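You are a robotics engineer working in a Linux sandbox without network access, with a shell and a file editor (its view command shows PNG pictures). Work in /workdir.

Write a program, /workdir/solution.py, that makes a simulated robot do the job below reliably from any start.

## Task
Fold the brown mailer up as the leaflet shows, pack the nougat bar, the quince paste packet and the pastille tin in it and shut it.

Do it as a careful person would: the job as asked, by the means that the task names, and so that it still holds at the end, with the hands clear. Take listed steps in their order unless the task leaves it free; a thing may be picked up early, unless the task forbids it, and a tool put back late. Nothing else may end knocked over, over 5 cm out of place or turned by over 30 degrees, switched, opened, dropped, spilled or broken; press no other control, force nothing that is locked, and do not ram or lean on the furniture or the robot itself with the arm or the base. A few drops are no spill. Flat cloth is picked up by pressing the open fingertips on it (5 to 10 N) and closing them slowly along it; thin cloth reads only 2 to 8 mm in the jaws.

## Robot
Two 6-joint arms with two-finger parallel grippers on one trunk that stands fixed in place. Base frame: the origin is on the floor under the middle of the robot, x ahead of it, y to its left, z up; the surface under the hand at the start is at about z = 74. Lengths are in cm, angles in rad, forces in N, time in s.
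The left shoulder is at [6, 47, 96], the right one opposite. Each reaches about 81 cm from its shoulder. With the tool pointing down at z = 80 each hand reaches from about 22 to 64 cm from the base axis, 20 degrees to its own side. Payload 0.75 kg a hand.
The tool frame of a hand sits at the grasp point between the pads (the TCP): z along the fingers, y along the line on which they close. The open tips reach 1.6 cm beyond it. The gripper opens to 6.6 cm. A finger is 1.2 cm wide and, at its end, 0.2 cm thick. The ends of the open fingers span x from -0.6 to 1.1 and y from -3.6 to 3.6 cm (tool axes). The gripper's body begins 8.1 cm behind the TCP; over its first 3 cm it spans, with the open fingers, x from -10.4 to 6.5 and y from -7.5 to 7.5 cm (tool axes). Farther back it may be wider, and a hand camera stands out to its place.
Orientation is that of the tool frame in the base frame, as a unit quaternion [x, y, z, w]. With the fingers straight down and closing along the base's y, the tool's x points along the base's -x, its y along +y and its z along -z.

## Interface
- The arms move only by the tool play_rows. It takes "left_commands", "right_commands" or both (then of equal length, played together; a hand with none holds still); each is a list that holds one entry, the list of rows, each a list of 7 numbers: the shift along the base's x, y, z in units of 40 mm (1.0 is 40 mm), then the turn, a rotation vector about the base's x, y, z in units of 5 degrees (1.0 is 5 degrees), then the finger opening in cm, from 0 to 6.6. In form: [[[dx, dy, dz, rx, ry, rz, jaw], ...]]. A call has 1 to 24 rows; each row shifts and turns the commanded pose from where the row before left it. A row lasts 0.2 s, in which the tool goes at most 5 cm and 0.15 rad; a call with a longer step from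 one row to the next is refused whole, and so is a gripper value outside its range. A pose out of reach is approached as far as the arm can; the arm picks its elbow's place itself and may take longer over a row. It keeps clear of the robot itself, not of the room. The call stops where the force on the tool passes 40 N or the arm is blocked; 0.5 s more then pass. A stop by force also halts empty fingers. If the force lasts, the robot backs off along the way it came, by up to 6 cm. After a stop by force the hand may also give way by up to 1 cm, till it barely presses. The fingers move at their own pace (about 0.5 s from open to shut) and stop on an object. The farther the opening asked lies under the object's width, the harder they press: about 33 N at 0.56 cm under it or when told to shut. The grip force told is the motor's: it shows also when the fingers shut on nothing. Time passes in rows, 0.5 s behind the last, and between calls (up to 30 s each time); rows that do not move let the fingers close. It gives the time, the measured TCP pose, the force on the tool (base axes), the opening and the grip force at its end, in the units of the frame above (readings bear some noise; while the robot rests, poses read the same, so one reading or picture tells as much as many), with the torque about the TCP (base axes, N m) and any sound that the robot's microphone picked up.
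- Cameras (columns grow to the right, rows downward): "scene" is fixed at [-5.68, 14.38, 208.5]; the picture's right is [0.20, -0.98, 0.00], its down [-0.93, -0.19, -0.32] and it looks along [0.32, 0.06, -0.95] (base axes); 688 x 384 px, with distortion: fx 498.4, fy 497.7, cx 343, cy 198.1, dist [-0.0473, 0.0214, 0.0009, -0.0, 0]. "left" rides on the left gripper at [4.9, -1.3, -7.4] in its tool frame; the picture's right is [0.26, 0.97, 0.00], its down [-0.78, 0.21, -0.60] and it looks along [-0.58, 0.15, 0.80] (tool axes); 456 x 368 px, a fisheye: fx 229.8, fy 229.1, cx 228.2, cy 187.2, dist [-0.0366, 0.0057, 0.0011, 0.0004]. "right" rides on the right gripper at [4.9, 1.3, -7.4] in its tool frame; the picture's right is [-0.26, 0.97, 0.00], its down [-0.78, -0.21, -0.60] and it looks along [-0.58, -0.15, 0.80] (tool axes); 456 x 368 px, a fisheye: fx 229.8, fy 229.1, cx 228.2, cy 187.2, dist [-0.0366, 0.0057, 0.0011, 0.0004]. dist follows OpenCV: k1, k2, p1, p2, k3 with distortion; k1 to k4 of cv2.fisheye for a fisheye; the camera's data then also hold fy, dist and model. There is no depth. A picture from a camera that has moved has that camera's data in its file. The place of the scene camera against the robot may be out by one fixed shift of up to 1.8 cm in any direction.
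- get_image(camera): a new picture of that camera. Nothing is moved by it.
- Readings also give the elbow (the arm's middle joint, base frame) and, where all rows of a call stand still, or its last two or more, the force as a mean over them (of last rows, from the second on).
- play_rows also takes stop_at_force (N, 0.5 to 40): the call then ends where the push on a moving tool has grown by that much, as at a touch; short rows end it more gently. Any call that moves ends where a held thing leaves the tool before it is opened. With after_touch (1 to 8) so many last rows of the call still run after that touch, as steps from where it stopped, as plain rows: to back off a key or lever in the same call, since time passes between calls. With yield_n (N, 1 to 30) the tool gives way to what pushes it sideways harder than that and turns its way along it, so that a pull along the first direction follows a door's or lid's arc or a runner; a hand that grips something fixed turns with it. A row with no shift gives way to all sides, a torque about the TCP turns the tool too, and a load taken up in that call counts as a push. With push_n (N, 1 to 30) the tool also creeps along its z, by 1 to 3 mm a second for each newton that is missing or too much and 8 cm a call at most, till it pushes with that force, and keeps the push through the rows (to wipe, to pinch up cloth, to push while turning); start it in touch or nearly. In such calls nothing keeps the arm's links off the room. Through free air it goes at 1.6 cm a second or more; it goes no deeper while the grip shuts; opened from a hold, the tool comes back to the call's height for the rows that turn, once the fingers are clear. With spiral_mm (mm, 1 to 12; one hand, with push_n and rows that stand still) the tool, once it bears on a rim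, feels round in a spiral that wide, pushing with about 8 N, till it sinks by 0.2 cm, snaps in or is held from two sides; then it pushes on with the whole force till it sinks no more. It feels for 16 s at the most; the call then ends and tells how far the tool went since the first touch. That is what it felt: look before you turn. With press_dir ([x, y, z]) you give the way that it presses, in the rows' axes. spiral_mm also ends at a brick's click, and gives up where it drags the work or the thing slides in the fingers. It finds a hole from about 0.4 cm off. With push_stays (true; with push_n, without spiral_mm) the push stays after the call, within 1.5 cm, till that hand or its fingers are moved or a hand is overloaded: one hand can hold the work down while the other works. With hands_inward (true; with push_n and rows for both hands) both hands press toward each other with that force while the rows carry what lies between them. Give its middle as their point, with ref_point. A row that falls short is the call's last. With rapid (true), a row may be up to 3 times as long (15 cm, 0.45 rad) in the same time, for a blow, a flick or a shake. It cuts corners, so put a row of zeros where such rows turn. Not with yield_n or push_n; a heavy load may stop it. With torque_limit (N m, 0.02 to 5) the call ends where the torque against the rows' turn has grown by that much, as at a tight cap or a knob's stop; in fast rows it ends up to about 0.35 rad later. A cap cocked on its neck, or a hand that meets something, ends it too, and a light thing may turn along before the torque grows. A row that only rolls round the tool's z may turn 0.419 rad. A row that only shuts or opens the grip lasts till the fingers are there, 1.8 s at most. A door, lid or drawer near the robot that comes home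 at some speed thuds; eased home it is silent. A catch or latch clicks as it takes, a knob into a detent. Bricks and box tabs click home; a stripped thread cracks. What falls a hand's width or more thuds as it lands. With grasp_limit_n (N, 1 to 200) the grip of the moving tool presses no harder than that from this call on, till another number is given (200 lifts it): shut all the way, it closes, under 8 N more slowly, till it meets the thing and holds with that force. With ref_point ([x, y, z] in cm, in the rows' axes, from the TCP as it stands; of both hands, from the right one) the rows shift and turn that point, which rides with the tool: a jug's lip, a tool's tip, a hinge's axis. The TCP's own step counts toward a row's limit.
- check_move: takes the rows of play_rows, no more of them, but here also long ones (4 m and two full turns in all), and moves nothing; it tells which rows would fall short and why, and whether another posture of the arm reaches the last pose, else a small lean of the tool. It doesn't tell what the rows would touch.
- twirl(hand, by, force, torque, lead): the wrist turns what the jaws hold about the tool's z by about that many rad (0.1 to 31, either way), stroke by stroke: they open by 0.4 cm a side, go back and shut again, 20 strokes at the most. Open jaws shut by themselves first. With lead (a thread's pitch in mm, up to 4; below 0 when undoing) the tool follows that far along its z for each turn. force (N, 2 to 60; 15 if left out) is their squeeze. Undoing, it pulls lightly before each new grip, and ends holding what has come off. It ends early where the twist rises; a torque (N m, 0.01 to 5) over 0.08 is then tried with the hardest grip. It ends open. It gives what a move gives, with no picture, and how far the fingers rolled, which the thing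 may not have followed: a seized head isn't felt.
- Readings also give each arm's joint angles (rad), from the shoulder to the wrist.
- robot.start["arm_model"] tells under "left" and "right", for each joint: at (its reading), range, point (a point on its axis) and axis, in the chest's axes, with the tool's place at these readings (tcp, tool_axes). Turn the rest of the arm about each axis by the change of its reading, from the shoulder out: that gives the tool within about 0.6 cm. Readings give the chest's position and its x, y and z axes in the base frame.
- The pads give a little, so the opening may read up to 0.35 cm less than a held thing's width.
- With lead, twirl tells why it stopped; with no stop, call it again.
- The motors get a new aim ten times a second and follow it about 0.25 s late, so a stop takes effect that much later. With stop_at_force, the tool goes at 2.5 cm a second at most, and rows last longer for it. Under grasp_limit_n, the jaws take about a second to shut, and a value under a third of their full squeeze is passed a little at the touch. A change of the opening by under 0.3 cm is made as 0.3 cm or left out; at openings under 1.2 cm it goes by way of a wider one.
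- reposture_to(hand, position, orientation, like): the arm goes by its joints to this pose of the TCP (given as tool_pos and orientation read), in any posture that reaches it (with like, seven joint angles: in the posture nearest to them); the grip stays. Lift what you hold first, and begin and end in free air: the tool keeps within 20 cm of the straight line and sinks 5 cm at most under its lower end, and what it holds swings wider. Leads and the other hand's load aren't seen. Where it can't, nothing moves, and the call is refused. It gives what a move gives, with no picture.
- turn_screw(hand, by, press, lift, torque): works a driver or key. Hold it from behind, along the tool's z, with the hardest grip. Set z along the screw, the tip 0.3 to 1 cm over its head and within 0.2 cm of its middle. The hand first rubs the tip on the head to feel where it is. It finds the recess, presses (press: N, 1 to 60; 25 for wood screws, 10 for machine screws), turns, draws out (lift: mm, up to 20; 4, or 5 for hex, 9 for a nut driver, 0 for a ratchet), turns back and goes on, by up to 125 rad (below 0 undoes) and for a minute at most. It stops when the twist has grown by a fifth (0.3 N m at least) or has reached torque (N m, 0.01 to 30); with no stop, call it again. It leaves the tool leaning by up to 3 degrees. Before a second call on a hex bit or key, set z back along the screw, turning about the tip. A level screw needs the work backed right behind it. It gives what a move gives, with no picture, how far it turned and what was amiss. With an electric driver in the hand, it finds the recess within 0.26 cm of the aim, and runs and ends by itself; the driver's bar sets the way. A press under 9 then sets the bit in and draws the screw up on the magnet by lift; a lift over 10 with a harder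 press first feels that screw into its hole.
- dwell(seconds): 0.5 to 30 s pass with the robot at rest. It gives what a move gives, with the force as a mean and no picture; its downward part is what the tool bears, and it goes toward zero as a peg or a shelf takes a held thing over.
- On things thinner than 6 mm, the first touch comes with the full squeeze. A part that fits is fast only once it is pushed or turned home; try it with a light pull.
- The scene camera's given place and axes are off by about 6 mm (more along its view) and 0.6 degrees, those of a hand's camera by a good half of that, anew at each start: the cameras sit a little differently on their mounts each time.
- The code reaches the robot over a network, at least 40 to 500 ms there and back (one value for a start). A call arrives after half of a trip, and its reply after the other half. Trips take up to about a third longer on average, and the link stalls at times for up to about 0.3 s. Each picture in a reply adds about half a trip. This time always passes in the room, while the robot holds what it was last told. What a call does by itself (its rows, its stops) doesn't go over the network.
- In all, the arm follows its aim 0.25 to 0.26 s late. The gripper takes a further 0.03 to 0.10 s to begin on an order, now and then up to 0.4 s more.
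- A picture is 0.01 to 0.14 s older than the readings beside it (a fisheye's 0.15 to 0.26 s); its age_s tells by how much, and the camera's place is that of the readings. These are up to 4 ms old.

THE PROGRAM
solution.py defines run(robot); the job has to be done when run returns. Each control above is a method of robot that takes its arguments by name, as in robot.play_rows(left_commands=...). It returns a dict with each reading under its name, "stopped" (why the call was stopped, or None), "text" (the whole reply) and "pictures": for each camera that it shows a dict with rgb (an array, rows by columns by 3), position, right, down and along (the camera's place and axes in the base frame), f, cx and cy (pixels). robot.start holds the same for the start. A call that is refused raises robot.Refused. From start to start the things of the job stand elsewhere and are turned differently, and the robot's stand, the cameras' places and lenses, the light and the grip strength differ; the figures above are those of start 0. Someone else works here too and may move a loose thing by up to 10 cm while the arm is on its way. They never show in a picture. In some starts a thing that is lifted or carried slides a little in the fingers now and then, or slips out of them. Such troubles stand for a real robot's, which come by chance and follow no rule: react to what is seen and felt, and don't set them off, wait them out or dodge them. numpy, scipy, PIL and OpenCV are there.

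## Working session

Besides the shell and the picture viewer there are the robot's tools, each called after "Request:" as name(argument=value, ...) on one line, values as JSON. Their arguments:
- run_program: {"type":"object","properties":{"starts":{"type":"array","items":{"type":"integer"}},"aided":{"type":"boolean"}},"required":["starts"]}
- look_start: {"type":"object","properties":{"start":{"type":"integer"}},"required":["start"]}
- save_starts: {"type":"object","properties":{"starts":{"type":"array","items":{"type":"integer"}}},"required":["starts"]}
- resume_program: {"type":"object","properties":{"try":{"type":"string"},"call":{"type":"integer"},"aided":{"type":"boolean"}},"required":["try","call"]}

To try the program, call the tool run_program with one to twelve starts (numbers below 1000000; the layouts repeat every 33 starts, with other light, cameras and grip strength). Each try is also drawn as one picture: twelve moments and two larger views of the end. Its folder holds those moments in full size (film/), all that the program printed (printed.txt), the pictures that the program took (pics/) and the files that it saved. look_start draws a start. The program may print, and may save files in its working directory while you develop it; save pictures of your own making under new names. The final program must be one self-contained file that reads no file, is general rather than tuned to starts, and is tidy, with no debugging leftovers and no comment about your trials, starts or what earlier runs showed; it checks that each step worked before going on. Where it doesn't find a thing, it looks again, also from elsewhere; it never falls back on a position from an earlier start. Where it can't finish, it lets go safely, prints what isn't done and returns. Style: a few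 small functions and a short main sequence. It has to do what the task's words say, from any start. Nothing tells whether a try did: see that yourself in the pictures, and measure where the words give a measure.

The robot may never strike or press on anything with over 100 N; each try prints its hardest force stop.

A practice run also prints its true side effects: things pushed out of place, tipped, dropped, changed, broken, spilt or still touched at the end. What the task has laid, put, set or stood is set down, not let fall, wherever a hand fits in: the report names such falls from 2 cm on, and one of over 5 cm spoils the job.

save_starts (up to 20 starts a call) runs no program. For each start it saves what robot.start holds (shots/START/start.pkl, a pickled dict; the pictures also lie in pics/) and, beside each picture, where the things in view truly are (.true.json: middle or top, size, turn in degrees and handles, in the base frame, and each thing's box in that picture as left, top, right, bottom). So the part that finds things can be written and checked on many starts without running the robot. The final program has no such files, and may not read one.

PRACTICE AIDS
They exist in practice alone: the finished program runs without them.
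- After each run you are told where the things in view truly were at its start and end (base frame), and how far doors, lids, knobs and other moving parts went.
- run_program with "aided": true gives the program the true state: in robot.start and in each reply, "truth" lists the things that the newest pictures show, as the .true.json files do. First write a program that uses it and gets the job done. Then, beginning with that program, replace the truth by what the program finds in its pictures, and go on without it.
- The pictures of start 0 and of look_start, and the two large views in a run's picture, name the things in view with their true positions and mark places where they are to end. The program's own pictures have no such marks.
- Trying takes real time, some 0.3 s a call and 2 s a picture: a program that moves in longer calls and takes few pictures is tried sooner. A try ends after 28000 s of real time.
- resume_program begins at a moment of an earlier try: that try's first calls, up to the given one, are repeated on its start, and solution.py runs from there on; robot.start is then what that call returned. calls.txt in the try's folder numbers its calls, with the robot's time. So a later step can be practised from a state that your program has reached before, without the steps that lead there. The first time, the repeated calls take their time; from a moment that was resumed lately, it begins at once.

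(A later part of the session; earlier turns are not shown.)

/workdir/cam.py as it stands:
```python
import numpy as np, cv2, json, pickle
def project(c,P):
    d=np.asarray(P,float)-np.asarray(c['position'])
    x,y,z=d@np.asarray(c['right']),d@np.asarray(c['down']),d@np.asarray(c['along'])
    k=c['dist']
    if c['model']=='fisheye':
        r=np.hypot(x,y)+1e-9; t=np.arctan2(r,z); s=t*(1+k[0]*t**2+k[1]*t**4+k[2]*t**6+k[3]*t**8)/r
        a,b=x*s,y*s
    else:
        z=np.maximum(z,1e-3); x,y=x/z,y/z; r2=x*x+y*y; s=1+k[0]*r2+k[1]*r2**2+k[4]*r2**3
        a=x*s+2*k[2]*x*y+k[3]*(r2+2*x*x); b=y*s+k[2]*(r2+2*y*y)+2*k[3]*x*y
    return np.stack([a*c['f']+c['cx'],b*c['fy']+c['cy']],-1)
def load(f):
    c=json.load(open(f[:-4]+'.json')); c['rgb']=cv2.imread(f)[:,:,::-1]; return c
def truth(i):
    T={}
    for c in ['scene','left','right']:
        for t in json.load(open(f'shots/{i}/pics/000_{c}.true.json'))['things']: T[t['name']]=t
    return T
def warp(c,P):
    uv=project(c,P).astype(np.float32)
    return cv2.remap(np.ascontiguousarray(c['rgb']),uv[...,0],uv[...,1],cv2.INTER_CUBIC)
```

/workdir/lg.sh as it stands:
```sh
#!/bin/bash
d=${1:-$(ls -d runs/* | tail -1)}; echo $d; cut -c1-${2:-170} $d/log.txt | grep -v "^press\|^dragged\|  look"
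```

```bash
cd /workdir; cat vision.py
```

```text
TABLE = 74.0
CARD = 0.27


def panels():
    """The blank's panels as (parent, outline), in cm with u to the right and v toward the lid.

    Outlines run anticlockwise and begin with their crease."""
    found = {
        'base': (None, [(-9.33, -5.65), (9.33, -5.65), (9.33, 5.65), (-9.33, 5.65)]),
        'front': ('base', [(9, -5.65), (-9, -5.65), (-9, -12.1), (9, -12.1)]),
        'back': ('base', [(-9, 5.65), (9, 5.65), (9, 12.14), (-9, 12.14)]),
        'lid': ('back', [(-8.25, 12.14), (8.25, 12.14), (8.25, 23.1), (-8.25, 23.1)]),
        'tuck': ('lid', [(-7.85, 23.1), (7.85, 23.1), (7.75, 27.6), (7.1, 28.7), (5.9, 29.15), (-5.9, 29.15),
                         (-7.1, 28.7), (-7.75, 27.6)])}
    ear = [(9, 12.0), (9, 6.0), (14.35, 6.05), (14.35, 10.35), (12.2, 11.7)]
    half = {
        'outer': ('base', [(9.33, 5.8), (9.33, -5.8), (15.84, -5.8), (15.84, 5.8)]),
        'top': ('outer', [(15.84, 5.45), (15.84, -5.45), (16.5, -5.45), (16.5, 5.45)]),
        'inner': ('top', [(16.5, 5.4), (16.5, -5.4), (22.92, -5.1), (22.92, 5.1)]),
        'front ear': ('front', [(u, -v) for u, v in ear[1::-1] + ear[:1:-1]]),
        'back ear': ('back', ear),
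        'wing': ('lid', [(8.25, 22.65), (8.25, 12.55), (9.5, 12.7), (10.6, 13.3), (11.9, 14.3), (13, 15.7),
                         (13.9, 17.1), (13.9, 20.6)])}
    for name, (parent, outline) in half.items():
        mirrored = [(-u, v) for u, v in outline[1::-1] + outline[:1:-1]]
        for side, points in (('right ', outline), ('left ', mirrored)):
            found[side + name] = (side + parent if parent in half else parent, points)
    return {name: (parent, np.array(points, float)) for name, (parent, points) in found.items()}


PANELS = panels()
CREASES = list(PANELS)[1:]


def rim(outline, gap=0.5):
    """Points along an outline, with the outward normal at each."""
    points, normals = [], []
    for a, b in zip(outline, np.roll(outline, -1, 0)):
        n = max(1, int(np.linalg.norm(b - a) / gap))
        t = unit(b - a)
        points += [(*(a + (b - a) * (k + 0.5) / n), 0) for k in range(n)]
        normals += [(t[1], -t[0], 0)] * n
    return np.array(points), np.array(normals)


RIMS = {name: rim(outline) for name, (_, outline) in PANELS.items()}


def fold(x):
    """Where each panel lies, as (R, t) for points of the flat blank, given the pose and the creases in x."""
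    u, v, z, yaw = x['pose']
    place = {'base': (turn(Z, yaw), np.array([u, v, z]))}
    for name in CREASES:
        parent, outline = PANELS[name]
        R, t = place[parent]
        hinge, bend = np.array([*outline[0], CARD / 2]), turn([*(outline[1] - outline[0]), 0], x[name])
        place[name] = R @ bend, t + R @ (hinge - bend @ hinge)
    return place


def cast(place, eye, points):
    """The first panel on the way from the eye to each point: how far (1 is at the point), and its normal."""
    near, normal = np.full(len(points), np.inf), np.zeros((len(points), 3))
    for name, (R, t) in place.items():
        outline = PANELS[name][1]
        origin, rays = (eye - t) @ R, (points - eye) @ R
        far = (CARD / 2 - origin[2]) / (rays[:, 2] + 1e-12)
        hits = origin[:2] + rays[:, :2] * far[:, None]
        edges = np.roll(outline, -1, 0) - outline
        inward = np.c_[-edges[:, 1], edges[:, 0]] / np.linalg.norm(edges, axis=1)[:, None]
        first = np.all(hits @ inward.T > (outline * inward).sum(1) - 0.12, axis=1) & (far > 0) & (far < near)
        near[first], normal[first] = far[first], R[:, 2]
    return near, normal


class View:
    """One picture, with the readings that place its camera."""

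    def __init__(self, name, picture, arm=None):
        self.name, self.data, self.arm = name, picture, arm
        self.at = np.array(picture['position'], float)
        self.axes = np.array([picture[k] for k in ('right', 'down', 'along')], float).T
        self.rgb = cv2.GaussianBlur(np.asarray(picture['rgb'], np.float32), (0, 0), 0.7)
        self.light = self.rgb.mean(-1)
        self.warm = (self.rgb[..., 0] - self.rgb[..., 2]) / (self.rgb.sum(-1) + 15)
        if arm:
            self.q, self.opening = arm.q, arm.opening
            tip, R, _ = arm.fk(arm.q)
            self.at, self.axes = (self.at - tip) @ R, R.T @ self.axes

    def camera(self, x):
        """The camera's place and axes in the base frame."""
        if not self.arm:
            return self.at + x['scene'][:3], Rot.from_rotvec(x['scene'][3:]).as_matrix() @ self.axes
        tip, R, _ = self.arm.fk(self.q + x[self.name + ' joints'])
        return tip + R @ (self.at + x[self.name + ' mount']), R @ self.axes

    def project(self, camera, points):
        a, b, depth = np.moveaxis((points - camera[0]) @ camera[1], -1, 0)
        k = self.data['dist']
        if self.data['model'] == 'fisheye':
            r = np.hypot(a, b) + 1e-9
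            t = np.arctan2(r, depth)
            scale = t * np.polyval([k[3], k[2], k[1], k[0], 1], t * t) / r
            a, b = a * scale, b * scale
        else:
            a, b = a / depth, b / depth
            r2 = a * a + b * b
            scale = np.polyval([k[4], k[1], k[0], 1], r2)
            a, b = (a * scale + 2 * k[2] * a * b + k[3] * (r2 + 2 * a * a),
                    b * scale + 2 * k[3] * a * b + k[2] * (r2 + 2 * b * b))
        return np.stack([a * self.data['f'] + self.data['cx'], b * self.data['fy'] + self.data['cy']], -1)

    def across(self, camera, points, along, outward):
        """The pixels of points on an edge, and the edge's outward normal in the picture."""
        pixels = self.project(camera, points)
        t = self.project(camera, points + 0.05 * along) - pixels
        normal = t[:, ::-1] * [1, -1] / (np.linalg.norm(t, axis=1)[:, None] + 1e-9)
        out = ((self.project(camera, points + 0.05 * outward) - pixels) * normal).sum(1)
        return pixels, normal * np.where(out < 0, -1, 1)[:, None]

    def profiles(self, image, pixels, normal, reach):
        """The image just inside and just outside of each place up to `reach` pixels across an edge."""
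        steps = np.arange(-reach - 1.5, reach + 1.6, 0.5)
        grid = (pixels[:, None] + normal[:, None] * steps[:, None]).astype(np.float32)
        values = cv2.remap(image, grid[..., 0], grid[..., 1], cv2.INTER_LINEAR)
        return steps[3:-3], values[:, :-6], values[:, 6:]


def finger_edges(opening):
    """Points on the outline of the two fingers' ends from TIP, the way along it and the way out of it."""
    found = []
    for s in (-1, 1):
        near, far = (np.array([x, s * (opening / 2 - 0.07), 1.35]) - TIP for x in (0.98, -0.04))
        for p, along, out, span in ((far, near - far, (0, -s, 1), np.linspace(0.2, 0.8, 7)),
                                    (near, (0.18, s * 0.5, -1), (1, s, 0), np.linspace(0.3, 3, 9)),
                                    (far, (-0.35, s * 0.09, -1), (-1, -s, 0), np.linspace(0.3, 3, 9))):
            found += [(p + np.array(along) * t, along, out) for t in span]
    return np.array(found, float).transpose(1, 0, 2)


def camera_mount(views):
    """How far a hand's camera sits off its stated place, from where the open fingers show."""
    shift = np.zeros(3)
    for reach in (24, 16, 10, 5, 3):
        found = []
        for view in views:
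            points, along, out = finger_edges(view.opening)
            pixels, normal = view.across((view.at + shift, view.axes), points, along, out)
            steps, inside, outside = view.profiles(view.light, pixels, normal, reach)
            step = (outside - inside) / (outside + inside + 60)
            good = step.max(1) > 0.05
            found.append((view, points[good], (pixels + normal * steps[step.argmax(1), None])[good], normal[good]))

        def misses(s):
            return np.concatenate([((v.project((v.at + s, v.axes), p) - seen) * n).sum(1) for v, p, seen, n in found] + [s])
        shift = least_squares(misses, shift, loss='cauchy', f_scale=max(0.6, reach / 5)).x
    return shift


def card_edges(view, x, reach, names=PANELS):
    """Match the panels' edges that should show with steps of colour or shade in the picture.

    Gives for each edge point its panel, its place on the blank, the matched pixel, the normal there and a weight."""
    place, camera = fold(x), view.camera(x)
    which = np.concatenate([[list(PANELS).index(n)] * len(RIMS[n][0]) for n in names])
    flat, out = (np.vstack([RIMS[n][k] for n in names]) for k in (0, 1))
    R, t = (np.array([place[n][k] for n in PANELS])[which] for k in (0, 1))
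    out, face = np.einsum('nij,nj->ni', R, out), R[:, :, 2]
    sight = np.einsum('nij,nj->ni', R, flat) + t - camera[0]
    flat[:, 2] = CARD * (((sight * out).sum(1) > 0) == ((sight * face).sum(1) < 0))
    points = np.einsum('nij,nj->ni', R, flat) + t
    along, distance = np.cross(face, out), np.linalg.norm(sight, axis=1)
    aside = np.cross(sight, along)
    aside *= (np.sign((aside * out).sum(1)) / np.linalg.norm(aside, axis=1))[:, None]
    pixels, normal = view.across(camera, points, along, aside)
    behind, other = cast(place, camera[0], points + aside * 0.4)
    hidden = (1 - cast(place, camera[0], points + aside * 0.2)[0]) * distance > 0.8
    free, stepped = np.isinf(behind), np.abs((other * face).sum(1)) < 0.87
    steps, inside, outside = view.profiles(view.warm, pixels, normal, reach)
    _, lit, beyond = view.profiles(view.light, pixels, normal, reach)
    card = (inside > 0.07) & (inside < 0.33) & (lit > 25)
    colour = (inside - outside) / 0.05 * (outside < 0.11) * (beyond > 0.62 * lit)
    shade = np.abs(lit - beyond) / (lit + beyond + 10) / 0.04 * (outside > 0.07) * (outside < 0.33)
    score = np.where(free[:, None], colour, shade) * card
    best = (np.minimum(score, 4 + 0.1 * score) * (1 - 0.3 * (steps / reach) ** 2)).argmax(1)
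    shown = ~hidden & (free | stepped) & (view.profiles(view.light, pixels, normal, 0)[1][:, 0] > 12)
    weight = (score[np.arange(len(best)), best] > 1) * np.where(free, 1, 0.4)
    return [a[shown] for a in (which, flat, pixels + normal * steps[best, None], normal, weight)]


def fit(views, x, spread, reaches=(14, 8, 4, 2.5)):
    """Adjust the entries of x that `spread` names, with their uncertainties, till the model lies on the pictures.

    Gives the new x and the number of edge points that agree with it."""
    sizes = np.cumsum([np.size(x[k]) for k in spread])[:-1]
    scale = np.concatenate([np.broadcast_to(s, np.size(x[k])) for k, s in spread.items()])

    def state(d):
        return {**x, **{k: x[k] + part.reshape(np.shape(x[k])) for k, part in zip(spread, np.split(d * scale, sizes))}}

    def misses(d):
        y = state(d)
        place = fold(y)
        R, t = (np.array([place[n][k] for n in PANELS]) for k in (0, 1))
        return np.concatenate([((view.project(view.camera(y), np.einsum('nij,nj->ni', R[which], flat) + t[which])
                                 - seen) * normal).sum(1) for view, (which, flat, seen, normal, _) in found])

    d = np.zeros(len(scale))
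    for reach in reaches:
        found = [(view, card_edges(view, state(d), reach)) for view in views]
        weight = np.concatenate([edges[4] for _, edges in found])
        miss = misses(d)
        J = np.array([(misses(d + step) - miss) / 0.01 for step in np.eye(len(d)) * 0.01]).T
        start, width = d, reach
        for _ in range(12):
            width = max(0.8, reach / 6, width * 0.7)
            trust = 0.15 * weight / (1 + ((miss + J @ (d - start)) / width) ** 2) ** 2 / width
            d = np.linalg.solve(J.T * trust @ J + np.eye(len(d)), J.T * trust @ (J @ start - miss))
    return state(d), int(((np.abs(misses(d)) < 1.5) & (weight > 0)).sum())


def unknown():
    x = {name: 0.0 for name in CREASES}
    for hand in HANDS:
        x.update({hand + ' joints': np.zeros(6), hand + ' mount': np.zeros(3)})
    return {**x, 'scene': np.zeros(6), 'pose': np.array([0, 0, TABLE, 0.0])}
```

View /workdir/start0/pics/000_scene.png

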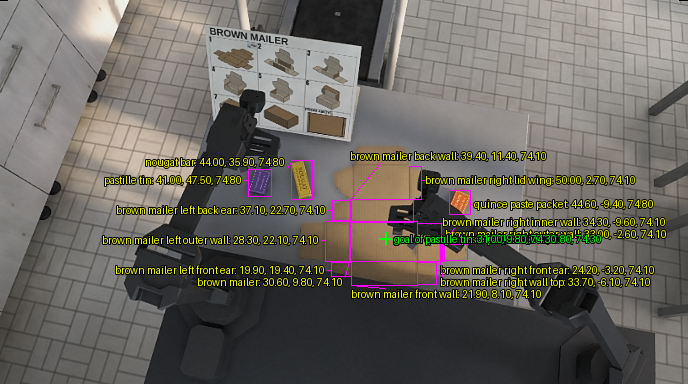

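```bash
cd /workdir; ./lg.sh runs/021_start6 130 | head -64; echo; ./lg.sh runs/021_start26 130 | head -48
```

```text
runs/021_start6
== place call 0 t 0
calib 1161 [ 0.17  0.07  0.   -0.08] [ 1.54  0.21  0.13 -3.99 -1.74  3.  ] [-0.61  0.32 -0.73  0.78  1.7  -0.52]
== front call 30 t 40.2
hold l [0.4 2.6 0.3] e [-0.6  0.3  0. ] F [12. -9. 19.] box[-0.3  0.4 -0.8] 
down (8, 4, 0.1) r [ 5.6 -9.4  0.6] e [ 0.1 -0.   0. ] F [ 16. -10.   9.] box[-0.1  0.  -0.7] 
on r [ 5.5 -9.6  0.4] e [ 0.  -0.2 -0.1] F [-3. -1. 15.] box[-0.4 -0.1 -0.7] 
in r [ 5.5 -9.8  0.4] e [ 0.  -0.4 -0.1] F [-1. -4. 15.] box[-0.4  0.  -0.7] 
   jaw 4.13
rise r [ 5.6 -9.9  0.8] e [ 0.1 -0.6 -1.3] F [ 2. -5. -8.] box[-0.9 -0.1 -1.7] F=4
   jaw 2.61
rise r [ 5.4 -7.8  4.2] e [-0.1  0.2 -0.7] F [-8.  5. -5.] box[-1.   0.  -1.7] 
   jaw 0.0
off r [  5. -11.   2.] e [0. 0. 0.] F [-2.  2.  4.] box[-0.1 -0.  -0.2] 
down (12, 3, 0.2) r [ 5.6 -9.4  0.8] e [ 0.1 -0.   0. ] F [12. -8. 11.] box[-0.1 -0.  -0.2] 
on r [ 5.4 -9.7  0.6] e [-0.1 -0.3 -0. ] F [10. -9. 12.] box[-0.3 -0.1 -0.2] 
in r [ 5.4 -9.7  0.6] e [-0.1 -0.3 -0. ] F [10. -9. 15.] box[-0.3 -0.1 -0.2] 
   jaw 4.5
rise r [  5.5 -10.    1. ] e [ 0.  -0.6 -1.3] F [ 2. -4. -8.] box[-0.4 -0.1 -1.2] F=5
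   jaw 3.62
rise r [ 5.4 -8.2  4.1] e [-0.1 -0.1 -0.9] F [ 2. -2. -7.] box[-0.4 -0.1 -1.2] 
   jaw 2.24
off r [  5.4 -10.6   2.3] e [0. 0. 0.] F [-4.  3.  4.] box[-0.1 -0.1 -0.8] 
down (8, 3, 0.3) r [ 5.5 -9.4  0.6] e [-0.  0.  0.] F [ 14. -10.  11.] box[-0.1 -0.1 -0.8] 
on r [ 5.4 -9.7  0.4] e [-0.1 -0.3  0.2] F [ 15. -13.  19.] box[-0.3 -0.1 -0.8] 
in r [ 5.4 -9.7  0.4] e [-0.1 -0.3  0.1] F [ 16. -13.  20.] box[-0.3 -0.1 -0.8] 
   jaw 4.56
rise r [ 5.5 -9.8  0.7] e [-0.  -0.6 -1.4] F [ 3. -6. -8.] box[-0.3 -0.1 -0.8] F=3
   jaw 4.13
rise r [ 5.3 -7.8  4.1] e [-0.2  0.2 -0.7] F [-7.  4. -5.] box[-0.4 -0.1 -0.8] 
   jaw 2.43
off r [  5.2 -10.3   2. ] e [0. 0. 0.] F [-3.  3.  5.] box[-0.1 -0.1 -0.3] 
down (8, 6, 0.1) r [ 5.6 -9.4  0.6] e [0.1 0.  0. ] F [10. -7. 10.] box[-0.1 -0.1 -0.3] 
on r [ 5.5 -9.8  0.4] e [ 0.  -0.4 -0.1] F [ 12. -11.  12.] box[-0.2 -0.1 -0.3] 
in r [ 5.5 -9.8  0.4] e [ 0.  -0.5 -0.1] F [ 6. -8. 18.] box[-0.2 -0.1 -0.3] 
   jaw 4.34
rise r [  5.7 -10.3   0.6] e [ 0.2 -1.  -1.5] F [ 2. -7. -9.] box[-0.4 -0.1 -1.3] F=2
   jaw 2.91
rise r [ 5.4 -8.   4. ] e [-0.1 -0.  -0.8] F [ 3. -1. -5.] box[-0.6 -0.1 -2.3] 
   jaw 0.1
off r [  5.2 -10.8   1.7] e [0. 0. 0.] F [-3.  3.  3.] box[-0.1 -0.  -0.9] 
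FAILED scoop
time 126.2

runs/021_start26
== place call 0 t 0
calib 1183 [-0.1  -0.77 -0.   -0.98] [ 0.9   0.36 -0.79  0.53 -0.16 -1.28] [-0.53 -0.48  1.13 -1.45  1.66  2.43]
== front call 31 t 38.8
hold l [0.4 2.6 0.3] e [-0.6  0.3  0. ] F [10. -9. 21.] box[-0.4  0.6  0.2] 
down (8, 4, 0.1) r [ 5.4 -9.3  0.6] e [-0.1  0.1  0. ] F [ 9. -5.  6.] box[-0.1 -0.   0.6] 
on r [ 5.3 -9.7  0.4] e [-0.2 -0.3 -0.1] F [14. -9.  9.] box[-0.2 -0.   0.6] 
in r [  5.2 -10.    0.4] e [-0.3 -0.6 -0.1] F [-7. -1.  0.] box[-0.4 -0.   0.6] 
   jaw 3.58
rise r [ 5.9 -9.4  1.3] e [ 0.4 -0.1 -0.8] F [-1.  1. -6.] box[-0.8  0.1 -1.4] 
   jaw 0.16
off r [  4.9 -11.1   1.9] e [0. 0. 0.] F [-2.  1.  4.] box[-0.  -0.1  0.5] 
down (12, 3, 0.2) r [ 5.4 -9.3  0.8] e [-0.1  0.1  0. ] F [11. -8.  8.] box[-0.  -0.1  0.5] 
on r [ 5.4 -9.8  0.5] e [-0.1 -0.3 -0.1] F [ 1. -4. 15.] box[-0.1 -0.1  0.5] 
in r [ 5.4 -9.8  0.5] e [-0.1 -0.3 -0.1] F [ 3. -6. 15.] box[-0.1 -0.1  0.5] 
   jaw 4.46
rise r [  5.7 -10.    0.9] e [ 0.2 -0.7 -1.4] F [ 2. -5. -9.] box[-0.3 -0.1 -0.5] F=5
   jaw 3.6
rise r [ 5.6 -9.1  3.5] e [ 0.1 -1.  -1.6] F [  5. -10.  -8.] box[-0.4 -0.1 -0.5] F=29
   jaw 3.67
off r [  5.2 -10.6   2.1] e [0. 0. 0.] F [-1.  1.  4.] box[-0.  -0.1  0.6] F=8
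down (8, 3, 0.3) r [ 5.6 -9.4  0.6] e [0.1 0.  0. ] F [-8.  6. 10.] box[-0.  -0.1  0.6] F=8
on r [ 5.5 -9.6  0.4] e [ 0.  -0.2  0.2] F [ 12. -10.   9.] box[-0.1 -0.1  0.6] F=8
in r [ 5.5 -9.6  0.4] e [ 0.  -0.2  0.2] F [ 8. -7. 13.] box[-0.1 -0.1  0.6] F=8
   jaw 4.51
rise r [ 5.7 -9.9  1.2] e [ 0.2 -0.7 -0.9] F [-1. -2. -7.] box[-0.2 -0.1  0.6] F=16
   jaw 3.34
rise r [ 5.7 -8.8  3.6] e [ 0.2 -0.8 -1.3] F [ 2. -6. -8.] box[-0.3 -0.1  0.6] F=40
   jaw 3.1
off r [  5.4 -10.5   2.2] e [0. 0. 0.] F [-1.  2.  3.] box[-0.1 -0.1  1.2] F=15
front 95 r [ 5.4 -4.2  5.7] e [-0.2 -0.6 -0.2] F [-12.   3.  -3.] box[-0.2 -0.1  0.2] F=85
front 125 r [ 5.8 -0.8  5.2] e [0.1 0.6 0.4] F [ 3. -8.  3.] box[-0.2 -0.   0.2] F=127
front 138 r [ 5.8 -0.   4.5] e [0.2 0.6 0.5] F [  9. -14.   7.] box[-0.2 -0.   0.2] Rfe=-7 Lfe=-7 F=138
dwelt r [5.8 0.2 4.4] e [0.1 0.8 0.4] F [ 3. -8.  6.] box[-0.3 -0.   0.2] Rfe=-11 Lfe=-11 F=140
front 70 r [ 5.7 -4.8  6.1] e [0.2 0.6 0.2] F [ 7. -4.  1.] box[-0.3 -0.   0.2] F=84
out r [ 6.1 -4.3 15. ] e [-0.3  0.1  0.1] F [-1.  2. -5.] box[ 0.  -0.1  0.6] F=83
== wing call 98 t 127.1
hold l [ 2.9 17.8  0.4] e [-0.1  0.3  0. ] F [  8. -11.  14.] box[-0.2  0.2  0.7] F=83?
down (12, 3, 0.2) r [11.2 18.5  0.9] e [-0.1 -0.1  0. ] F [ 2. -3.  9.] box[-0.1 -0.   0.7] F=83?
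on r [11.6 18.8  0.6] e [ 0.3  0.2 -0.1] F [ 6. -3. 12.] box[-0.2  0.1 -0.3] F=83?
in r [11.6 18.8  0.6] e [ 0.3  0.2 -0.1] F [ 3.  1. 14.] box[-0.2  0.1 -0.3] F=83?
   jaw 4.48
rise r [12.  18.8  0.8] e [ 0.9  0.2 -1.6] F [ 3.  3. -6.] box[-0.2  0.1 -0.3] Rw=3 F=83?
   jaw 3.51
rise r [11.7 18.9  2.3] e [ 1.4  0.3 -2. ] F [ 7.  0. -6.] box[-0.3  0.1 -0.3] Rw=18 F=83?
   jaw 3.54
off r [12.4 17.8  1.7] e [0. 0. 0.] F [ 4. -5.  3.] box[-0.1 -0.   0.5] Rw=2 F=83?
down (8, 3, 0.3) r [11.2 18.7  0.7] e [-0.   0.1  0. ] F [-12.  15.   3.] box[-0.1 -0.   0.5] Rw=2 F=83?
```

```bash
cd /workdir; cat sim.py; ls runs/012*/ ; nproc
```

```text
"""My own MuJoCo stand-in for the robot and the mailer (guessed physics), to debug paths before a real try."""
import os; os.environ['OPENBLAS_NUM_THREADS']='1'; os.environ['OMP_NUM_THREADS']='1'
import pickle,sys,copy,time,numpy as np,mujoco,cv2
from scipy.spatial.transform import Rotation as Rot
from cam import truth
G={}; exec(open('/workdir/motion.py').read(),G); exec(open('/workdir/vision.py').read(),G)
Arm,PANELS,CREASES,TIP,JOINTS,turn,frame=(G[k] for k in 'Arm PANELS CREASES TIP JOINTS turn frame'.split())
KP=np.array([350,265,227,60,60,30.]); FR=KP*G['SLACK']; HANDS=('left','right')
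GOODS={'nougat bar':(.06,'.75 .62 .12'),'quince paste packet':(.05,'.9 .4 .16'),'pastille tin':(.05,'.36 .24 .6')}
PAR=dict(my=0.8,fric=.1,rho=0.045,top=178,mu=0.45,muf=1.0,neg=-120,roll=100)
f=lambda a,s=1:' '.join(f'{v*s:.6g}' for v in np.ravel(a))
quat=lambda R:f(np.roll(Rot.from_matrix(R).as_quat(),1))
def xml(start,T,par):
    A='';B='';ACT='';EQ=''
    for sg in(-1,1):
        A+=f'<mesh name="fin{sg}" vertex="{f([(x,sg*y,z) for z,xs,ys in((1.6,(-.15,.95),(0,.15)),(-3.4,(-1.8,1.9),(.4,2.5)),(-5,(-2.3,2.9),(.5,2.9)),(-8.1,(-3.2,2.5),(.8,3.6))) for x in xs for y in ys],.01)}"/>'
    for h in HANDS:
        a=Arm(start,h); s=''; tcp=a.tip0-a.R0@TIP; prev=np.zeros(3); col='contype="2" conaffinity="1" rgba=".2 .2 .21 1" mass="0" margin="0"'
        for j in range(6):
            s+=f'<body pos="{f(a.points[j]-prev,.01)}" gravcomp="1"><inertial pos="0 0 0" mass=".4" diaginertia=".002 .002 .002"/><joint name="{h}{j}" axis="{f(a.axes[j])}" ref="{a.q0[j]}" armature="{KP[j]*6e-4}" damping="{KP[j]*.1}" frictionloss="{FR[j]}" solreffriction=".004 1" solimpfriction=".999 .9999 .001"/>'; prev=a.points[j]
            if j in(1,3,4): s+=f'<geom name="{h} link{j}" type="capsule" size=".03" fromto="{f(a.points[j-(j==3)]-prev,.01)} {f(a.points[j+1]-prev,.01)}" {col}/>'
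            ACT+=f'<position name="{h}{j}" joint="{h}{j}" kp="{KP[j]}"/>'
        s+=f'<body name="{h}" pos="{f(tcp-prev,.01)}" quat="{quat(a.R0)}" gravcomp="1"><geom name="{h} rail" type="box" size=".02 .074 .014" pos="-.008 0 -.095" {col}/><geom name="{h} motor" type="box" size=".028 .03 .03" pos="0 0 -.125" {col}/><geom name="{h} d405" type="box" size=".04 .022 .016" pos="-.064 0 -.098" {col}/><geom name="{h} eye" type="box" size=".017 .02 .014" pos=".048 {.013*(1 if h=="right" else -1)} -.095" {col} group="3"/>'
        for sg in(-1,1):
            s+=f'<body gravcomp="1"><inertial pos="0 0 0" mass=".05" diaginertia="1e-4 1e-4 1e-4"/><joint name="{h}f{sg}" type="slide" axis="0 {sg} 0" armature=".5" damping="150" range="-.001 .034"/><geom name="{h} finger{sg}" type="mesh" mesh="fin{sg}" {col} friction="{par["muf"]}" condim="4"/></body>'
        EQ+=f'<joint joint1="{h}f1" joint2="{h}f-1" solref=".003 1" solimp=".99 .999 .001"/>'; ACT+=f'<position name="{h}f" joint="{h}f1" kp="23000" forcerange="-66 66"/>'
        B+=s+'</body>'*7
    def panel(n,origin):
        nonlocal A
        p,o=PANELS[n]; here=np.array([*o[0],.135]) if p else np.zeros(3); area=cv2.contourArea(o.astype(np.float32)); L=np.linalg.norm(o[1]-o[0]); MY=par['my']*L/100; K=MY/.21
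        attr=f'name="{n}" mass="{area*par["rho"]/1000}" rgba=".68 .56 .39 1" friction="{par["mu"]}" contype="1" conaffinity="1"'
        if len(o)==4 and 'inner' not in n or n=='tuck': g=f'<geom type="box" pos="{f(np.r_[(o.max(0)+o.min(0))/2,.135]-here,.01)}" size="{f(np.r_[(o.max(0)-o.min(0))/2,.135],.01)}" {attr} {"group=%r"%"3" if n=="tuck" else ""}/>'
        else: g=f'<geom type="mesh" mesh="{n}" {attr}/>'
        A+=f'<mesh name="{n}" vertex="{f([np.r_[q,w]-here for q in o for w in(0,.27)],.01)}"/>'
        if n=='tuck': g+='<geom type="mesh" mesh="tuck" contype="0" conaffinity="0" mass="0" rgba=".68 .56 .39 1"/>'
        kids=''.join(panel(c,here) for c in PANELS if PANELS[c][0]==n)
        if not p: return g+kids
        hi=par['roll'] if n.endswith((' top',' inner')) else par['top']
        return f'<body name="{n}" pos="{f(here-origin,.01)}"><joint name="{n}" axis="{f([*(o[1]-o[0]),0])}" stiffness="{K}" damping="{MY*.06}" armature="1e-5" frictionloss="{MY*par["fric"]}" solreffriction=".004 1" solimpfriction=".9999 .9999 .001" range="{f(np.radians([par["neg"],hi]))}" solreflimit=".004 1" solimplimit=".99 .999 .001"/>{g}{kids}</body>'
    m=T['brown mailer']; B+=f'<body name="base" pos="{f([*m["centre"][:2],74],.01)}" quat="{quat(turn([0,0,1],m["yaw"]))}"><freejoint name="base"/>{panel("base",None)}</body>'
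    for s,sg in(('left',-1),('right',1)): EQ+=f'<connect name="{s} tab" site1="{s} a" site2="{s} b" active="false" solref=".02 1"/>'; B=B.replace(f'<joint name="{s} inner"',f'<site name="{s} a" pos="{sg*.0642} {-sg*.054} 0"/><joint name="{s} inner"').replace('<freejoint name="base"/>',f'<freejoint name="base"/><site name="{s} b" pos="{sg*.0867} 0 .00225"/>')
    for n,(ms,c) in GOODS.items():
        t=T[n]; B+=f'<body name="{n}" pos="{f(t["centre"],.01)}" quat="{quat(turn([0,0,1],t["yaw"]))}"><freejoint name="{n}"/><geom name="{n}" type="box" size="{f(t["size"],.005)}" mass="{ms}" rgba="{c} 1" friction=".5" contype="1" conaffinity="1"/></body>'
    return f'''<mujoco><compiler angle="radian"/><option timestep=".001" integrator="implicitfast" cone="elliptic" impratio="10"/><default><geom solref=".003 1" solimp=".98 .999 .001" friction=".3"/></default><asset>{A}</asset><worldbody>
    <geom name="table" type="plane" size="2 2 .1" pos="0 0 .74" rgba=".58 .58 .6 1" contype="1" conaffinity="1"/><geom name="platform" type="box" size=".2 .6 .03" pos="-.04 0 .803" rgba=".18 .18 .19 1" contype="0" conaffinity="0"/>{B}</worldbody><equality>{EQ}</equality><actuator>{ACT}</actuator></mujoco>'''
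RAYS={}
def rays(c):
    key=(c['model'],c['f'],c['cx'])
    if key not in RAYS:
        H,W=c['rgb'].shape[:2]; u,v=np.meshgrid(np.arange(W),np.arange(H)); K=np.array([[c['f'],0,c['cx']],[0,c['fy'],c['cy']],[0,0,1]])
        if c['model']=='fisheye':
            a,b=(u-c['cx'])/c['f'],(v-c['cy'])/c['fy']; r=np.hypot(a,b)+1e-9; t=r.copy(); k=c['dist']
            for _ in range(8): t=r/np.polyval([k[3],k[2],k[1],k[0],1],t*t)
            RAYS[key]=np.dstack([a/r*np.sin(t),b/r*np.sin(t),np.cos(t)]),r<1.0
        else:
            p=cv2.undistortPoints(np.dstack([u,v]).reshape(-1,1,2).astype(float),K,np.array(c['dist'])).reshape(H,W,2); RAYS[key]=np.dstack([p,0*u+1]),u>=0
    return RAYS[key]
class Robot:
    class Refused(Exception): pass
    def __init__(s,i,par={},pose=None,seed=0,pics=True):
        st=pickle.load(open(f'/workdir/shots/{i%33}/start.pkl','rb')); T=truth(i%33); s.par={**PAR,**par}; s.rng=r=np.random.default_rng(i+seed)
        for n in GOODS: T.setdefault(n,dict(truth(0)[n],centre=[60,-20,74.8]))
        if pose:
            T['brown mailer'].update(centre=[pose[0],pose[1],74.1],yaw=pose[2])
            for n,c in zip(GOODS,((30,52),(28,-45),(42,50))): T[n].update(centre=[*c,74.8])
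        s.m=m=mujoco.MjModel.from_xml_string(xml(st,T,s.par)); s.d=d=mujoco.MjData(m); s.arm={h:Arm(st,h) for h in HANDS}; s.st=st; s.pics=pics
        s.qi={h:[m.joint(f'{h}{j}').qposadr[0] for j in range(6)] for h in HANDS}; s.ci=np.array([m.joint(n).qposadr[0] for n in CREASES]); s.ji=np.array([m.joint(n).id for n in CREASES]); s.K0=m.jnt_stiffness[s.ji].copy(); s.top=np.array([np.zeros(len(CREASES)),np.full(len(CREASES),.21)])
        s.zero={h:r.normal(size=6)*np.radians([.4,.2,.3,.6,1.5,.8]) for h in HANDS}; s.mount={h:r.normal(size=3)*[.3,.22,.4] for h in HANDS}; s.scene=r.normal(size=6)*[.7,.7,.7,.006,.006,.006]
        s.cmd={};s.qc={};s.jaw={};s.cam={};s.stay={h:None for h in HANDS}; s.film=[]; s.warned=set(); s.n=0; s.hard=0
        for h,a in s.arm.items():
            s.qc[h]=a.q.copy(); p,R,_=a.fk(a.q); s.cmd[h]=(p-R@TIP,R); s.jaw[h]=6.6; d.qpos[s.qi[h]]=a.q+s.zero[h]
            for sg in(-1,1): d.joint(f'{h}f{sg}').qpos=.033
            c=st['pictures'][h]; s.cam[h]=(c['position']-s.cmd[h][0])@R,R.T@np.array([c[k] for k in('right','down','along')]).T
        s.run(.3); s.start={**st,**s.rep(),'pictures':{c:s.picture(c) for c in('left','right','scene')}}
    def store(s,name,mark):
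        d=s.d; pickle.dump((mark,{k:getattr(d,k).copy() for k in('qpos','qvel','ctrl','eq_active','qacc_warmstart')},d.time,s.top,s.cmd,s.qc,s.jaw),open(s.key+name+'.pkl','wb'))
    def load(s,name):
        mark,D,s.d.time,s.top,s.cmd,s.qc,s.jaw=pickle.load(open(s.key+name+'.pkl','rb'))
        for k,v in D.items(): getattr(s.d,k)[:]=v
        s.crease(); mujoco.mj_forward(s.m,s.d); return mark
    def crease(s):
        q=s.d.qpos[s.ci]; ref,lim=s.top; y=abs(q-ref)>lim; lim[y]=np.maximum(lim,abs(q)*.48)[y]; ref[y]=np.clip(ref,q-lim,q+lim)[y]
        y=(abs(q-ref)>np.maximum(.21,abs(q)*.39))&(abs(q-ref)>.8*lim); ref[y]+=(np.sign(q-ref)*(abs(q-ref)-np.maximum(.21,abs(q)*.39))*.01/7)[y]
        s.m.qpos_spring[s.ci]=ref; s.m.jnt_stiffness[s.ji]=s.K0*.21/lim*(1+.1*(lim-.21))
    def q(s,h): return s.d.qpos[s.qi[h]]-s.zero[h]
    def force(s,h,real=False):
        p,R,J=s.arm[h].fk(s.q(h)); J=J.copy(); J[:3]=(J[:3]+np.cross(J[3:].T,-R@TIP).T)/100
        tau=s.d.qfrc_constraint[s.qi[h]]
        tau=np.sign(tau)*np.maximum(abs(tau)-FR*1.05,0)+(0 if real else .7*np.clip(tau,-FR,FR))
        return np.linalg.solve(J@J.T+np.diag([0,0,0,1,1,1])*1e-3+1e-6*np.eye(6),J@tau)[:3]
    def run(s,t):
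        m,d=s.m,s.d
        for _ in range(round(t/.02)):
            for h in HANDS:
                i=m.actuator(f'{h}0').id; goal=s.qc[h]+s.zero[h]; d.ctrl[i:i+6]=goal if d.time==0 else d.ctrl[i:i+6]+(goal-d.ctrl[i:i+6])*.17
                j=(s.jaw[h]-.56*(s.jaw[h]<.05))/200; d.ctrl[i+6]=j if d.time==0 else d.ctrl[i+6]+np.clip(j-d.ctrl[i+6],-.0014,.0014)
                if s.jaw[h]<.05 and d.joint(f'{h}f1').qpos[0]<.0002: d.ctrl[i+6]=0
            mujoco.mj_step(m,d,10); s.crease(); mujoco.mj_step(m,d,10); s.crease()
            for side in HANDS:
                e=m.equality(side+' tab').id
                if not d.eq_active[e] and np.linalg.norm(d.site(side+' a').xpos-d.site(side+' b').xpos)<.003: d.eq_active[e]=1; s.sound+=' a click'
        for c in d.contact:
            a,b=sorted([m.geom(c.geom1).name,m.geom(c.geom2).name],key=lambda n:not n.endswith(('rail','motor','d405','eye','link1','link3','link4')))
            if a.endswith(('rail','motor','d405','eye','link1','link3','link4')) and c.dist<0: s.warn(f'{a} touches {b}')
    sound=''
    def warn(s,w):
        if (w,s.n//3) not in s.warned: s.warned.add((w,s.n//3)); print(f'   !! call {s.n}: {w}')
    def clear(s):
        m=s.m; P=lambda h:[m.geom(f'{h} {n}').id for n in('rail','motor','d405','eye','finger1','finger-1','link3','link4')]
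        for A,B,w in((P('left'),P('right'),'hands'),(P('left')+P('right'),[m.geom('platform').id],'platform')):
            x,a,b=min((mujoco.mj_geomDistance(m,s.d,a,b,.04,None),a,b) for a in A for b in B)
            if x<.03: s.warn(f'near {m.geom(a).name} / {m.geom(b).name} {int(x*100)}')
    def aim(s,h,p,R):
        a=s.arm[h]; q,miss=a.ik(p+R@TIP,R,s.qc[h])
        if miss>.1 or not a.allows(q): s.warn(f'{h} out of reach {q.round(2)}'); return False
        if abs(q-s.qc[h]).max()>.25: s.warn(f'{h} fast joints {q.round(2)}')
        s.qc[h]=q; s.cmd[h]=(p,R); return True
    def play_rows(s,left_commands=None,right_commands=None,push_n=None,press_dir=None,push_stays=False,grasp_limit_n=None,**kw):
        rows={h:r[0] for h,r in zip(HANDS,(left_commands,right_commands)) if r}; s.n+=1; s.sound=''; stopped=None; text=''
        for h in rows:
            s.stay[h]=None
            if grasp_limit_n: s.m.actuator(f'{h}f').forcerange[0]=-2*min(33,grasp_limit_n)
        for k in range(len(next(iter(rows.values())))):
            for half in range(2):
                for h,r in rows.items():
                    row=np.array(r[k]); p,R=s.cmd[h]; p=p+row[:3]*2; s.jaw[h]=row[6]; assert np.linalg.norm(row[:3])<=1.2501 and np.linalg.norm(row[3:6])*5<=8.6
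                    if push_n:
                        w=np.array(press_dir if press_dir is not None else R[:,2],float); w/=np.linalg.norm(w); p=p+w*np.clip((push_n+s.force(h,True)@w)*.02,-.25,.25)
                    if not s.aim(h,p,Rot.from_rotvec(np.radians(row[3:6])*2.5).as_matrix()@R): text='out of reach'
                s.run(.1)
            s.clear(); F=max(np.linalg.norm(s.force(h)) for h in rows); s.hard=max(s.hard,F)
            if F>40: stopped=f'force in row {k}'; s.warn(stopped)
            if stopped or text:
                for h in (HANDS if stopped else rows): s.qc[h]=s.q(h); p,R,_=s.arm[h].fk(s.qc[h]); s.cmd[h]=(p-R@TIP,R)
                break
        s.run(.8); return s.rep(stopped,text+s.sound)
    def dwell(s,seconds): s.run(seconds); return s.rep()
    def truth(s):
        d=s.d; out=[]
        for n,name in [('base','brown mailer')]+[(n,n) for n in GOODS]:
            b=d.body(n); R=b.xmat.reshape(3,3); out.append(dict(name=name,centre=[round(float(v),1) for v in b.xpos*100+R[:,2]*.135*(n=='base')],yaw=np.degrees(np.arctan2(R[1,0],R[0,0])),tilt=np.degrees(np.arccos(min(1,R[2,2])))))
        for n in CREASES:
            name={'front':'front wall','back':'back wall','tuck':'tuck flap'}.get(n,n).replace('outer','outer wall').replace(' top',' wall top').replace('inner','inner wall').replace('wing','lid wing')
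            out.append(dict(name='brown mailer '+name,now=float(np.degrees(d.joint(n).qpos[0]))))
        return out
    def rep(s,stopped=None,text=''):
        r=dict(time_s=round(s.d.time,1),text=text,stopped=stopped,truth=s.truth(),pictures={})
        for h,a in s.arm.items():
            p,R,_=a.fk(s.q(h)); q=np.zeros(7); q[JOINTS]=s.q(h); o=s.d.joint(f'{h}f1').qpos[0]*200
            r.update({h+'_tool_pos':p-R@TIP,h+'_orientation':Rot.from_matrix(R).as_quat(),h+'_joint angles':q.round(3),h+'_opening':round(max(0,o),2),h+'_force':s.force(h),h+'_grasp_force':min(33,max(0,(o-s.jaw[h])*59))})
        return r
    def render(s,eye,D,groups=(1,1,1,0,0,0)):
        H,W=D.shape[:2]; n=H*W; g=np.zeros(n,np.int32); dist=np.zeros(n); nm=np.zeros(3*n)
        mujoco.mj_multiRay(s.m,s.d,np.array(eye)/100,np.ascontiguousarray(D).ravel(),np.array(groups,np.uint8),True,-1,g,dist,nm,n,5.)
        nm=nm.reshape(n,3); L=np.array([.35,-.45,.82]); shade=.62+.2*nm[:,2]+.28*np.maximum(nm@L,0)
        return (np.where(g[:,None]<0,.7,s.m.geom_rgba[g,:3]*shade[:,None])*255).reshape(H,W,3)
    def picture(s,name):
        c=dict(s.st['pictures'][name]); D,ok=rays(c)
        if name=='scene': eye=np.array(c['position'])+s.scene[:3]; A=Rot.from_rotvec(s.scene[3:]).as_matrix()@np.array([c[k] for k in('right','down','along')]).T
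        else:
            p,R,_=s.arm[name].fk(s.q(name)); c['position']=p-R@TIP+R@s.cam[name][0]; c['right'],c['down'],c['along']=(R@s.cam[name][1]).T
            b=s.d.body(name); R=b.xmat.reshape(3,3); eye=b.xpos*100+R@(s.cam[name][0]+s.mount[name]+[0,0,.0]); A=R@s.cam[name][1]
        c['rgb']=(s.render(eye,D@A.T)*ok[...,None]+s.rng.normal(size=D.shape)*2).clip(0,255).astype(np.uint8); return c
    def get_image(s,camera): s.n+=1; s.run(.2); return {**s.rep(),'pictures':{camera:s.picture(camera)}}
    def snap(s,tag,eye=(38,-34,30),at=(5,0,6),zoom=1.0):
        b=s.d.body('base'); R=b.xmat.reshape(3,3); B=turn([0,0,1],np.degrees(np.arctan2(R[1,0],R[0,0]))); z=B@(np.array(at)-eye); z=z/np.linalg.norm(z); x=np.cross(z,[0,0,1]); x/=np.linalg.norm(x)
        u,v=np.meshgrid(np.linspace(-.4,.4,300)/zoom,np.linspace(-.32,.32,240)/zoom); im=s.render(b.xpos*100+B@eye,z+u[...,None]*x+v[...,None]*np.cross(z,x),(1,1,1,1,0,0))
        im=im.clip(0,255).astype(np.uint8); im[cv2.Canny(im,12,30)>0]//=2; im=np.ascontiguousarray(im[:,:,::-1]); cv2.putText(im,tag[:34],(3,12),0,.42,(0,0,160),1); s.film.append(im)
    def save(s,path,cols=5):
        F=s.film+[s.film[0]*0]*(-len(s.film)%cols); cv2.imwrite(path,np.vstack([np.hstack(F[k:k+cols]) for k in range(0,len(F),cols)]))
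if __name__=='__main__':
    t=time.time(); r=Robot(0,pose=(35,0,-90)); print(time.time()-t); t=time.time(); r.run(5); print(time.time()-t); r.snap('a'); print(time.time()-t)
    cv2.imwrite('tmp/a.png',np.hstack([r.start['pictures']['right']['rgb'][:,:,::-1],r.start['pictures']['scene']['rgb'][:368,:,::-1],cv2.resize(r.film[0],(460,368))])); print(r.truth()[:6])
runs/012_start0/:
calls.txt
film
film.png
log.txt
pics
printed.txt
solution.py

runs/012_start6/:
calls.txt
film
film.png
log.txt
pics
printed.txt
solution.py
2
```

```bash
cd /workdir; ls runs; ls runs/007*/; tail -32 runs/007*/solution.py | cut -c1-260; cut -c1-170 runs/007*/log.txt 2>/dev/null| head -40 || true
```

```text
003_start0
004_start0
005_start0
006_start0
007_start0
008_start0
008_start3
009_start24
010_start24
011_start15
011_start26
011_start6
012_start0
012_start6
013_start26
013_start6
014_start26
014_start6
015_start26
015_start6
016_start26
016_start6
017_start26
017_start6
018_start26
018_start6
019_start6
020_start26
020_start39
020_start59
020_start6
020_start72
020_start92
021_start26
021_start39
021_start59
021_start6
calls.txt
film
film.png
log.txt
pics
printed.txt
solution.py
    c,B=b.box(); U,V=B[:,0],B[:,1]
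    def W(u,v,z):
        c,B=b.box(); return c+B@[u,v,z]
    RL=frame(U*0.25-Z,-U)
    b.go(right=(W(27,0,12),frame(-Z,-U),0))
    b.go(left=(W(-5,0,12),RL,0),right=(W(27,0,8),))
    b.img('scene')
    b.go(left=(W(-5,0,1),))
    rep=b.go(left=(),hold=4,push_n=15,press_dir=[0,0,-1],push_stays=True); print(extra(rep)); b.show('hold','left')
    for tilt,jaw,pre in ((30,0,0.6),(50,0,0.6),(55,0,1.2),(55,5,1.0),(20,0,1.2)):
        print('=== tilt',tilt,jaw,pre)
        RR=frame(-U*np.tan(np.radians(tilt))-Z,-U)
        off=RR[:,1]*jaw/2*np.sign(RR[2,1])
        b.go(right=(W(25,0,4)+off,RR,jaw),hold=2); settle(b,'right',W(24.5,0,1)+off)
        b.img('right')
        rep=b.go(right=(),hold=4,push_n=1.5,press_dir=[0,0,-1]); print(extra(rep)); b.show('touch','right')
        p=b.pose('right')[0]
        for k in range(4):
            rep=b.by('right',-U*(1.6+pre)/4,step=0.3,push_n=1.5,press_dir=[0,0,-1]); b.show('in','right')
        print(extra(rep))
        b.img('right')
        for k in range(7):
            b.by('right',Z*0.7-U*0.15*(1+k/3),step=0.35); b.show('up','right')
        b.img('right')
        if max(abs(b.truth['brown mailer right '+n]['now']) for n in('inner wall','outer wall','wall top'))>5: break
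    b.img('scene')
    for k in range(10):
        b.by('right',Z*0.6-U*1.2,step=0.6); b.show('fold','right')
    b.img('right')
    for k in range(4):
        b.by('right',U*3,step=0.6); b.show('back','right')
    b.img('right'); b.take(robot.dwell(seconds=10)); b.show('dwell','right')
[]
hold l p [-5.09  0.04  0.29] err [ 0.34  0.16 -0.71] [-0.6 -1.1  0.3] F [-7.2 -2.6 28.8] box [30.8, 9.4, 74.1] -79.0 t0 
=== tilt 30 0 0.6
[]
touch r p [24.45  0.07  0.63] err [ 0.1  -0.29  0.56] [ 1.   0.5 -0.2] F [ 2.4 -4.5  4.4] box [30.8, 9.4, 74.1] -79.0 t0 
in r p [24.01 -0.09  0.39] err [ 0.2  -0.45  0.32] [0.9 0.5 0. ] F [ 3.7 -6.9  4.8] box [30.8, 9.4, 74.1] -79.0 t0 
in r p [23.51 -0.06  0.22] err [ 0.26 -0.41  0.15] [0.9 0.5 0. ] F [ 4.  -7.2  4.9] box [30.8, 9.4, 74.1] -79.0 t0 
in r p [23.05  0.07  0.13] err [ 0.34 -0.28  0.06] [ 1.   0.5 -0.1] F [ 8.3 -8.3  7.9] box [30.8, 9.4, 74.1] -79.0 t0 
in r p [23.05  0.3   0.13] err [ 0.9  -0.05  0.06] [ 0.7  0.5 -0.6] F [14.4 -9.9  9.4] box [30.8, 9.4, 74.1] -79.0 t0 
[]
up r p [22.99  0.28  0.12] err [ 1.    0.03 -0.65] [ 0.5  0.5 -1.2] F [10.5 -3.2  2.1] box [30.9, 9.4, 74.1] -79.0 t0 
up r p [22.98  0.04  0.12] err [ 1.2  -0.21 -1.35] [-0.2  1.1 -1.1] F [ 9.1 -3.8 -2.2] box [30.9, 9.4, 74.1] -79.0 t0 
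up r p [22.97 -0.21  0.17] err [ 1.44 -0.47 -2.  ] [-0.7  1.6 -0.9] F [ 7.4  0.6 -7.3] box [30.9, 9.4, 74.1] -79.0 t0 
up r p [21.73 -0.57  1.19] err [ 0.49 -0.83 -1.67] [-0.3  1.8 -0.4] F [ 0.9 -1.5 -7.3] box [30.9, 9.4, 74.1] -79.0 t0 
up r p [21.41 -0.49  1.91] err [ 0.52 -0.75 -1.65] [-0.3  1.8 -0.4] F [ 0.5 -1.6 -8. ] box [30.9, 9.4, 74.1] -79.0 t0 
up r p [21.02 -0.55  2.48] err [ 0.53 -0.8  -1.78] [-0.3  1.8 -0.5] F [ 0.7 -1.  -7.2] box [30.9, 9.4, 74.1] -79.0 t0 
up r p [20.54 -0.5   3.23] err [ 0.5  -0.76 -1.73] [-0.3  1.8 -0.5] F [ 0.7 -1.3 -5.9] box [30.9, 9.4, 74.1] -79.0 t0 
=== tilt 50 0 0.6
[]
touch r p [24.46 -0.01  0.53] err [-0.03 -0.41 -0.43] [ 0.9  0.5 -0.3] F [ 3.2 -6.5  5.8] box [30.9, 9.4, 74.1] -79.0 t0 
in r p [23.93  0.01  0.44] err [-0.02 -0.39 -0.53] [ 1.   0.5 -0.2] F [ 3.3 -6.4  5.5] box [30.9, 9.4, 74.1] -79.0 t0 
in r p [23.51  0.19  0.29] err [ 0.12 -0.2  -0.68] [ 1.   0.6 -0.6] F [ 6.  -8.8 11. ] box [30.9, 9.4, 74.1] -79.0 t0 
in r p [23.04  0.2   0.24] err [ 0.19 -0.19 -0.72] [ 0.9  0.6 -0.6] F [ 6.2 -7.6  9.7] box [30.9, 9.4, 74.1] -79.0 t0 
in r p [22.99  0.23  0.23] err [ 0.7  -0.16 -0.73] [ 0.9  0.6 -0.7] F [ 13.8 -10.6  10.7] box [30.9, 9.4, 74.1] -79.0 t0 
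[]
up r p [22.98  0.26  0.24] err [ 0.83 -0.13 -1.42] [ 0.7  1.2 -1.1] F [10.5 -3.4  2.8] box [30.9, 9.4, 74.1] -79.0 t0 
up r p [22.98  0.26  0.25] err [ 1.04 -0.14 -2.11] [-0.1  1.6 -1.7] F [ 8.4  1.3 -5.9] box [30.9, 9.4, 74.1] -79.0 t0 
up r p [22.97  0.2   0.61] err [ 1.27 -0.19 -2.46] [-0.3  1.8 -1.6] F [11.4  5.6 -7.9] box [30.9, 9.4, 74.1] -79.0 t0 Rt=1.5 Ri=1.8
up r p [22.93  0.32  1.4 ] err [ 1.44 -0.05 -2.37] [-0.4  1.6 -1.5] F [12.7  5.3 -6.4] box [30.9, 9.5, 74.1] -79.0 t0 Rt=4.4 Ri=5.5
up r p [22.7   0.41  2.09] err [ 1.56  0.03 -2.38] [-0.4  1.6 -1.5] F [16.8  1.4 -4.2] box [30.9, 9.5, 74.1] -79.0 t0 Rt=7 Ri=9.1
up r p [22.32  0.5   3.16] err [ 1.48  0.14 -2.01] [-0.1  1.3 -1.6] F [16.8  0.9  0.6] box [30.9, 9.6, 74.1] -79.0 t0 Rt=11.3 Ri=15
up r p [21.57  0.49  4.28] err [ 1.18  0.14 -1.59] [ 0.4  1.3 -1.7] F [15.  -3.5  4.1] box [30.9, 9.6, 74.1] -79.0 t0 Rt=11.3 Ri=27.1
fold r p [19.83  0.54  5.66] err [ 0.64  0.19 -0.8 ] [ 1.2  1.  -1.1] F [11.3 -4.3 10. ] box [30.9, 9.6, 74.1] -79.0 t0 Rt=1.9 Ri=57.7
fold r p [18.26  0.51  6.31] err [ 0.27  0.16 -0.76] [ 1.4  0.8 -1.1] F [ 7.5 -1.7  7. ] box [30.9, 9.6, 74.1] -79.0 t0 Rt=1.7 Ri=73.6
fold r p [16.86 -0.01  6.45] err [ 0.07 -0.36 -1.21] [ 0.7  0.9 -0.3] F [ 2.5 -4.1  0.1] box [30.9, 9.6, 74.1] -79.0 t0 Ri=36.2
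fold r p [15.84 -0.1   6.75] err [ 0.25 -0.45 -1.52] [ 0.4  1.2 -0.3] F [ 3.7 -4.5 -0.9] box [30.9, 9.6, 74.1] -79.0 t0 Ri=36.2
fold r p [14.66 -0.14  7.18] err [ 0.27 -0.49 -1.69] [ 0.3  1.2 -0.3] F [ 3.  -3.7 -1.3] box [30.9, 9.6, 74.1] -79.0 t0 Ri=36.2
fold r p [13.46 -0.27  7.6 ] err [ 0.27 -0.63 -1.87] [ 0.2  1.5 -0.3] F [ 3.5 -3.6 -1.6] box [30.9, 9.6, 74.1] -79.0 t0 Ri=36.2
fold r p [12.34 -0.25  8.11] err [ 0.35 -0.6  -1.96] [ 0.   1.3 -0.3] F [ 3.5 -2.3 -2. ] box [30.9, 9.6, 74.1] -79.0 t0 Ri=36.2
fold r p [10.99 -0.22  8.84] err [ 0.2  -0.57 -1.83] [ 0.2  1.2 -0.3] F [ 2.9 -2.9 -2.1] box [30.9, 9.6, 74.1] -79.0 t0 Ri=36.2
```

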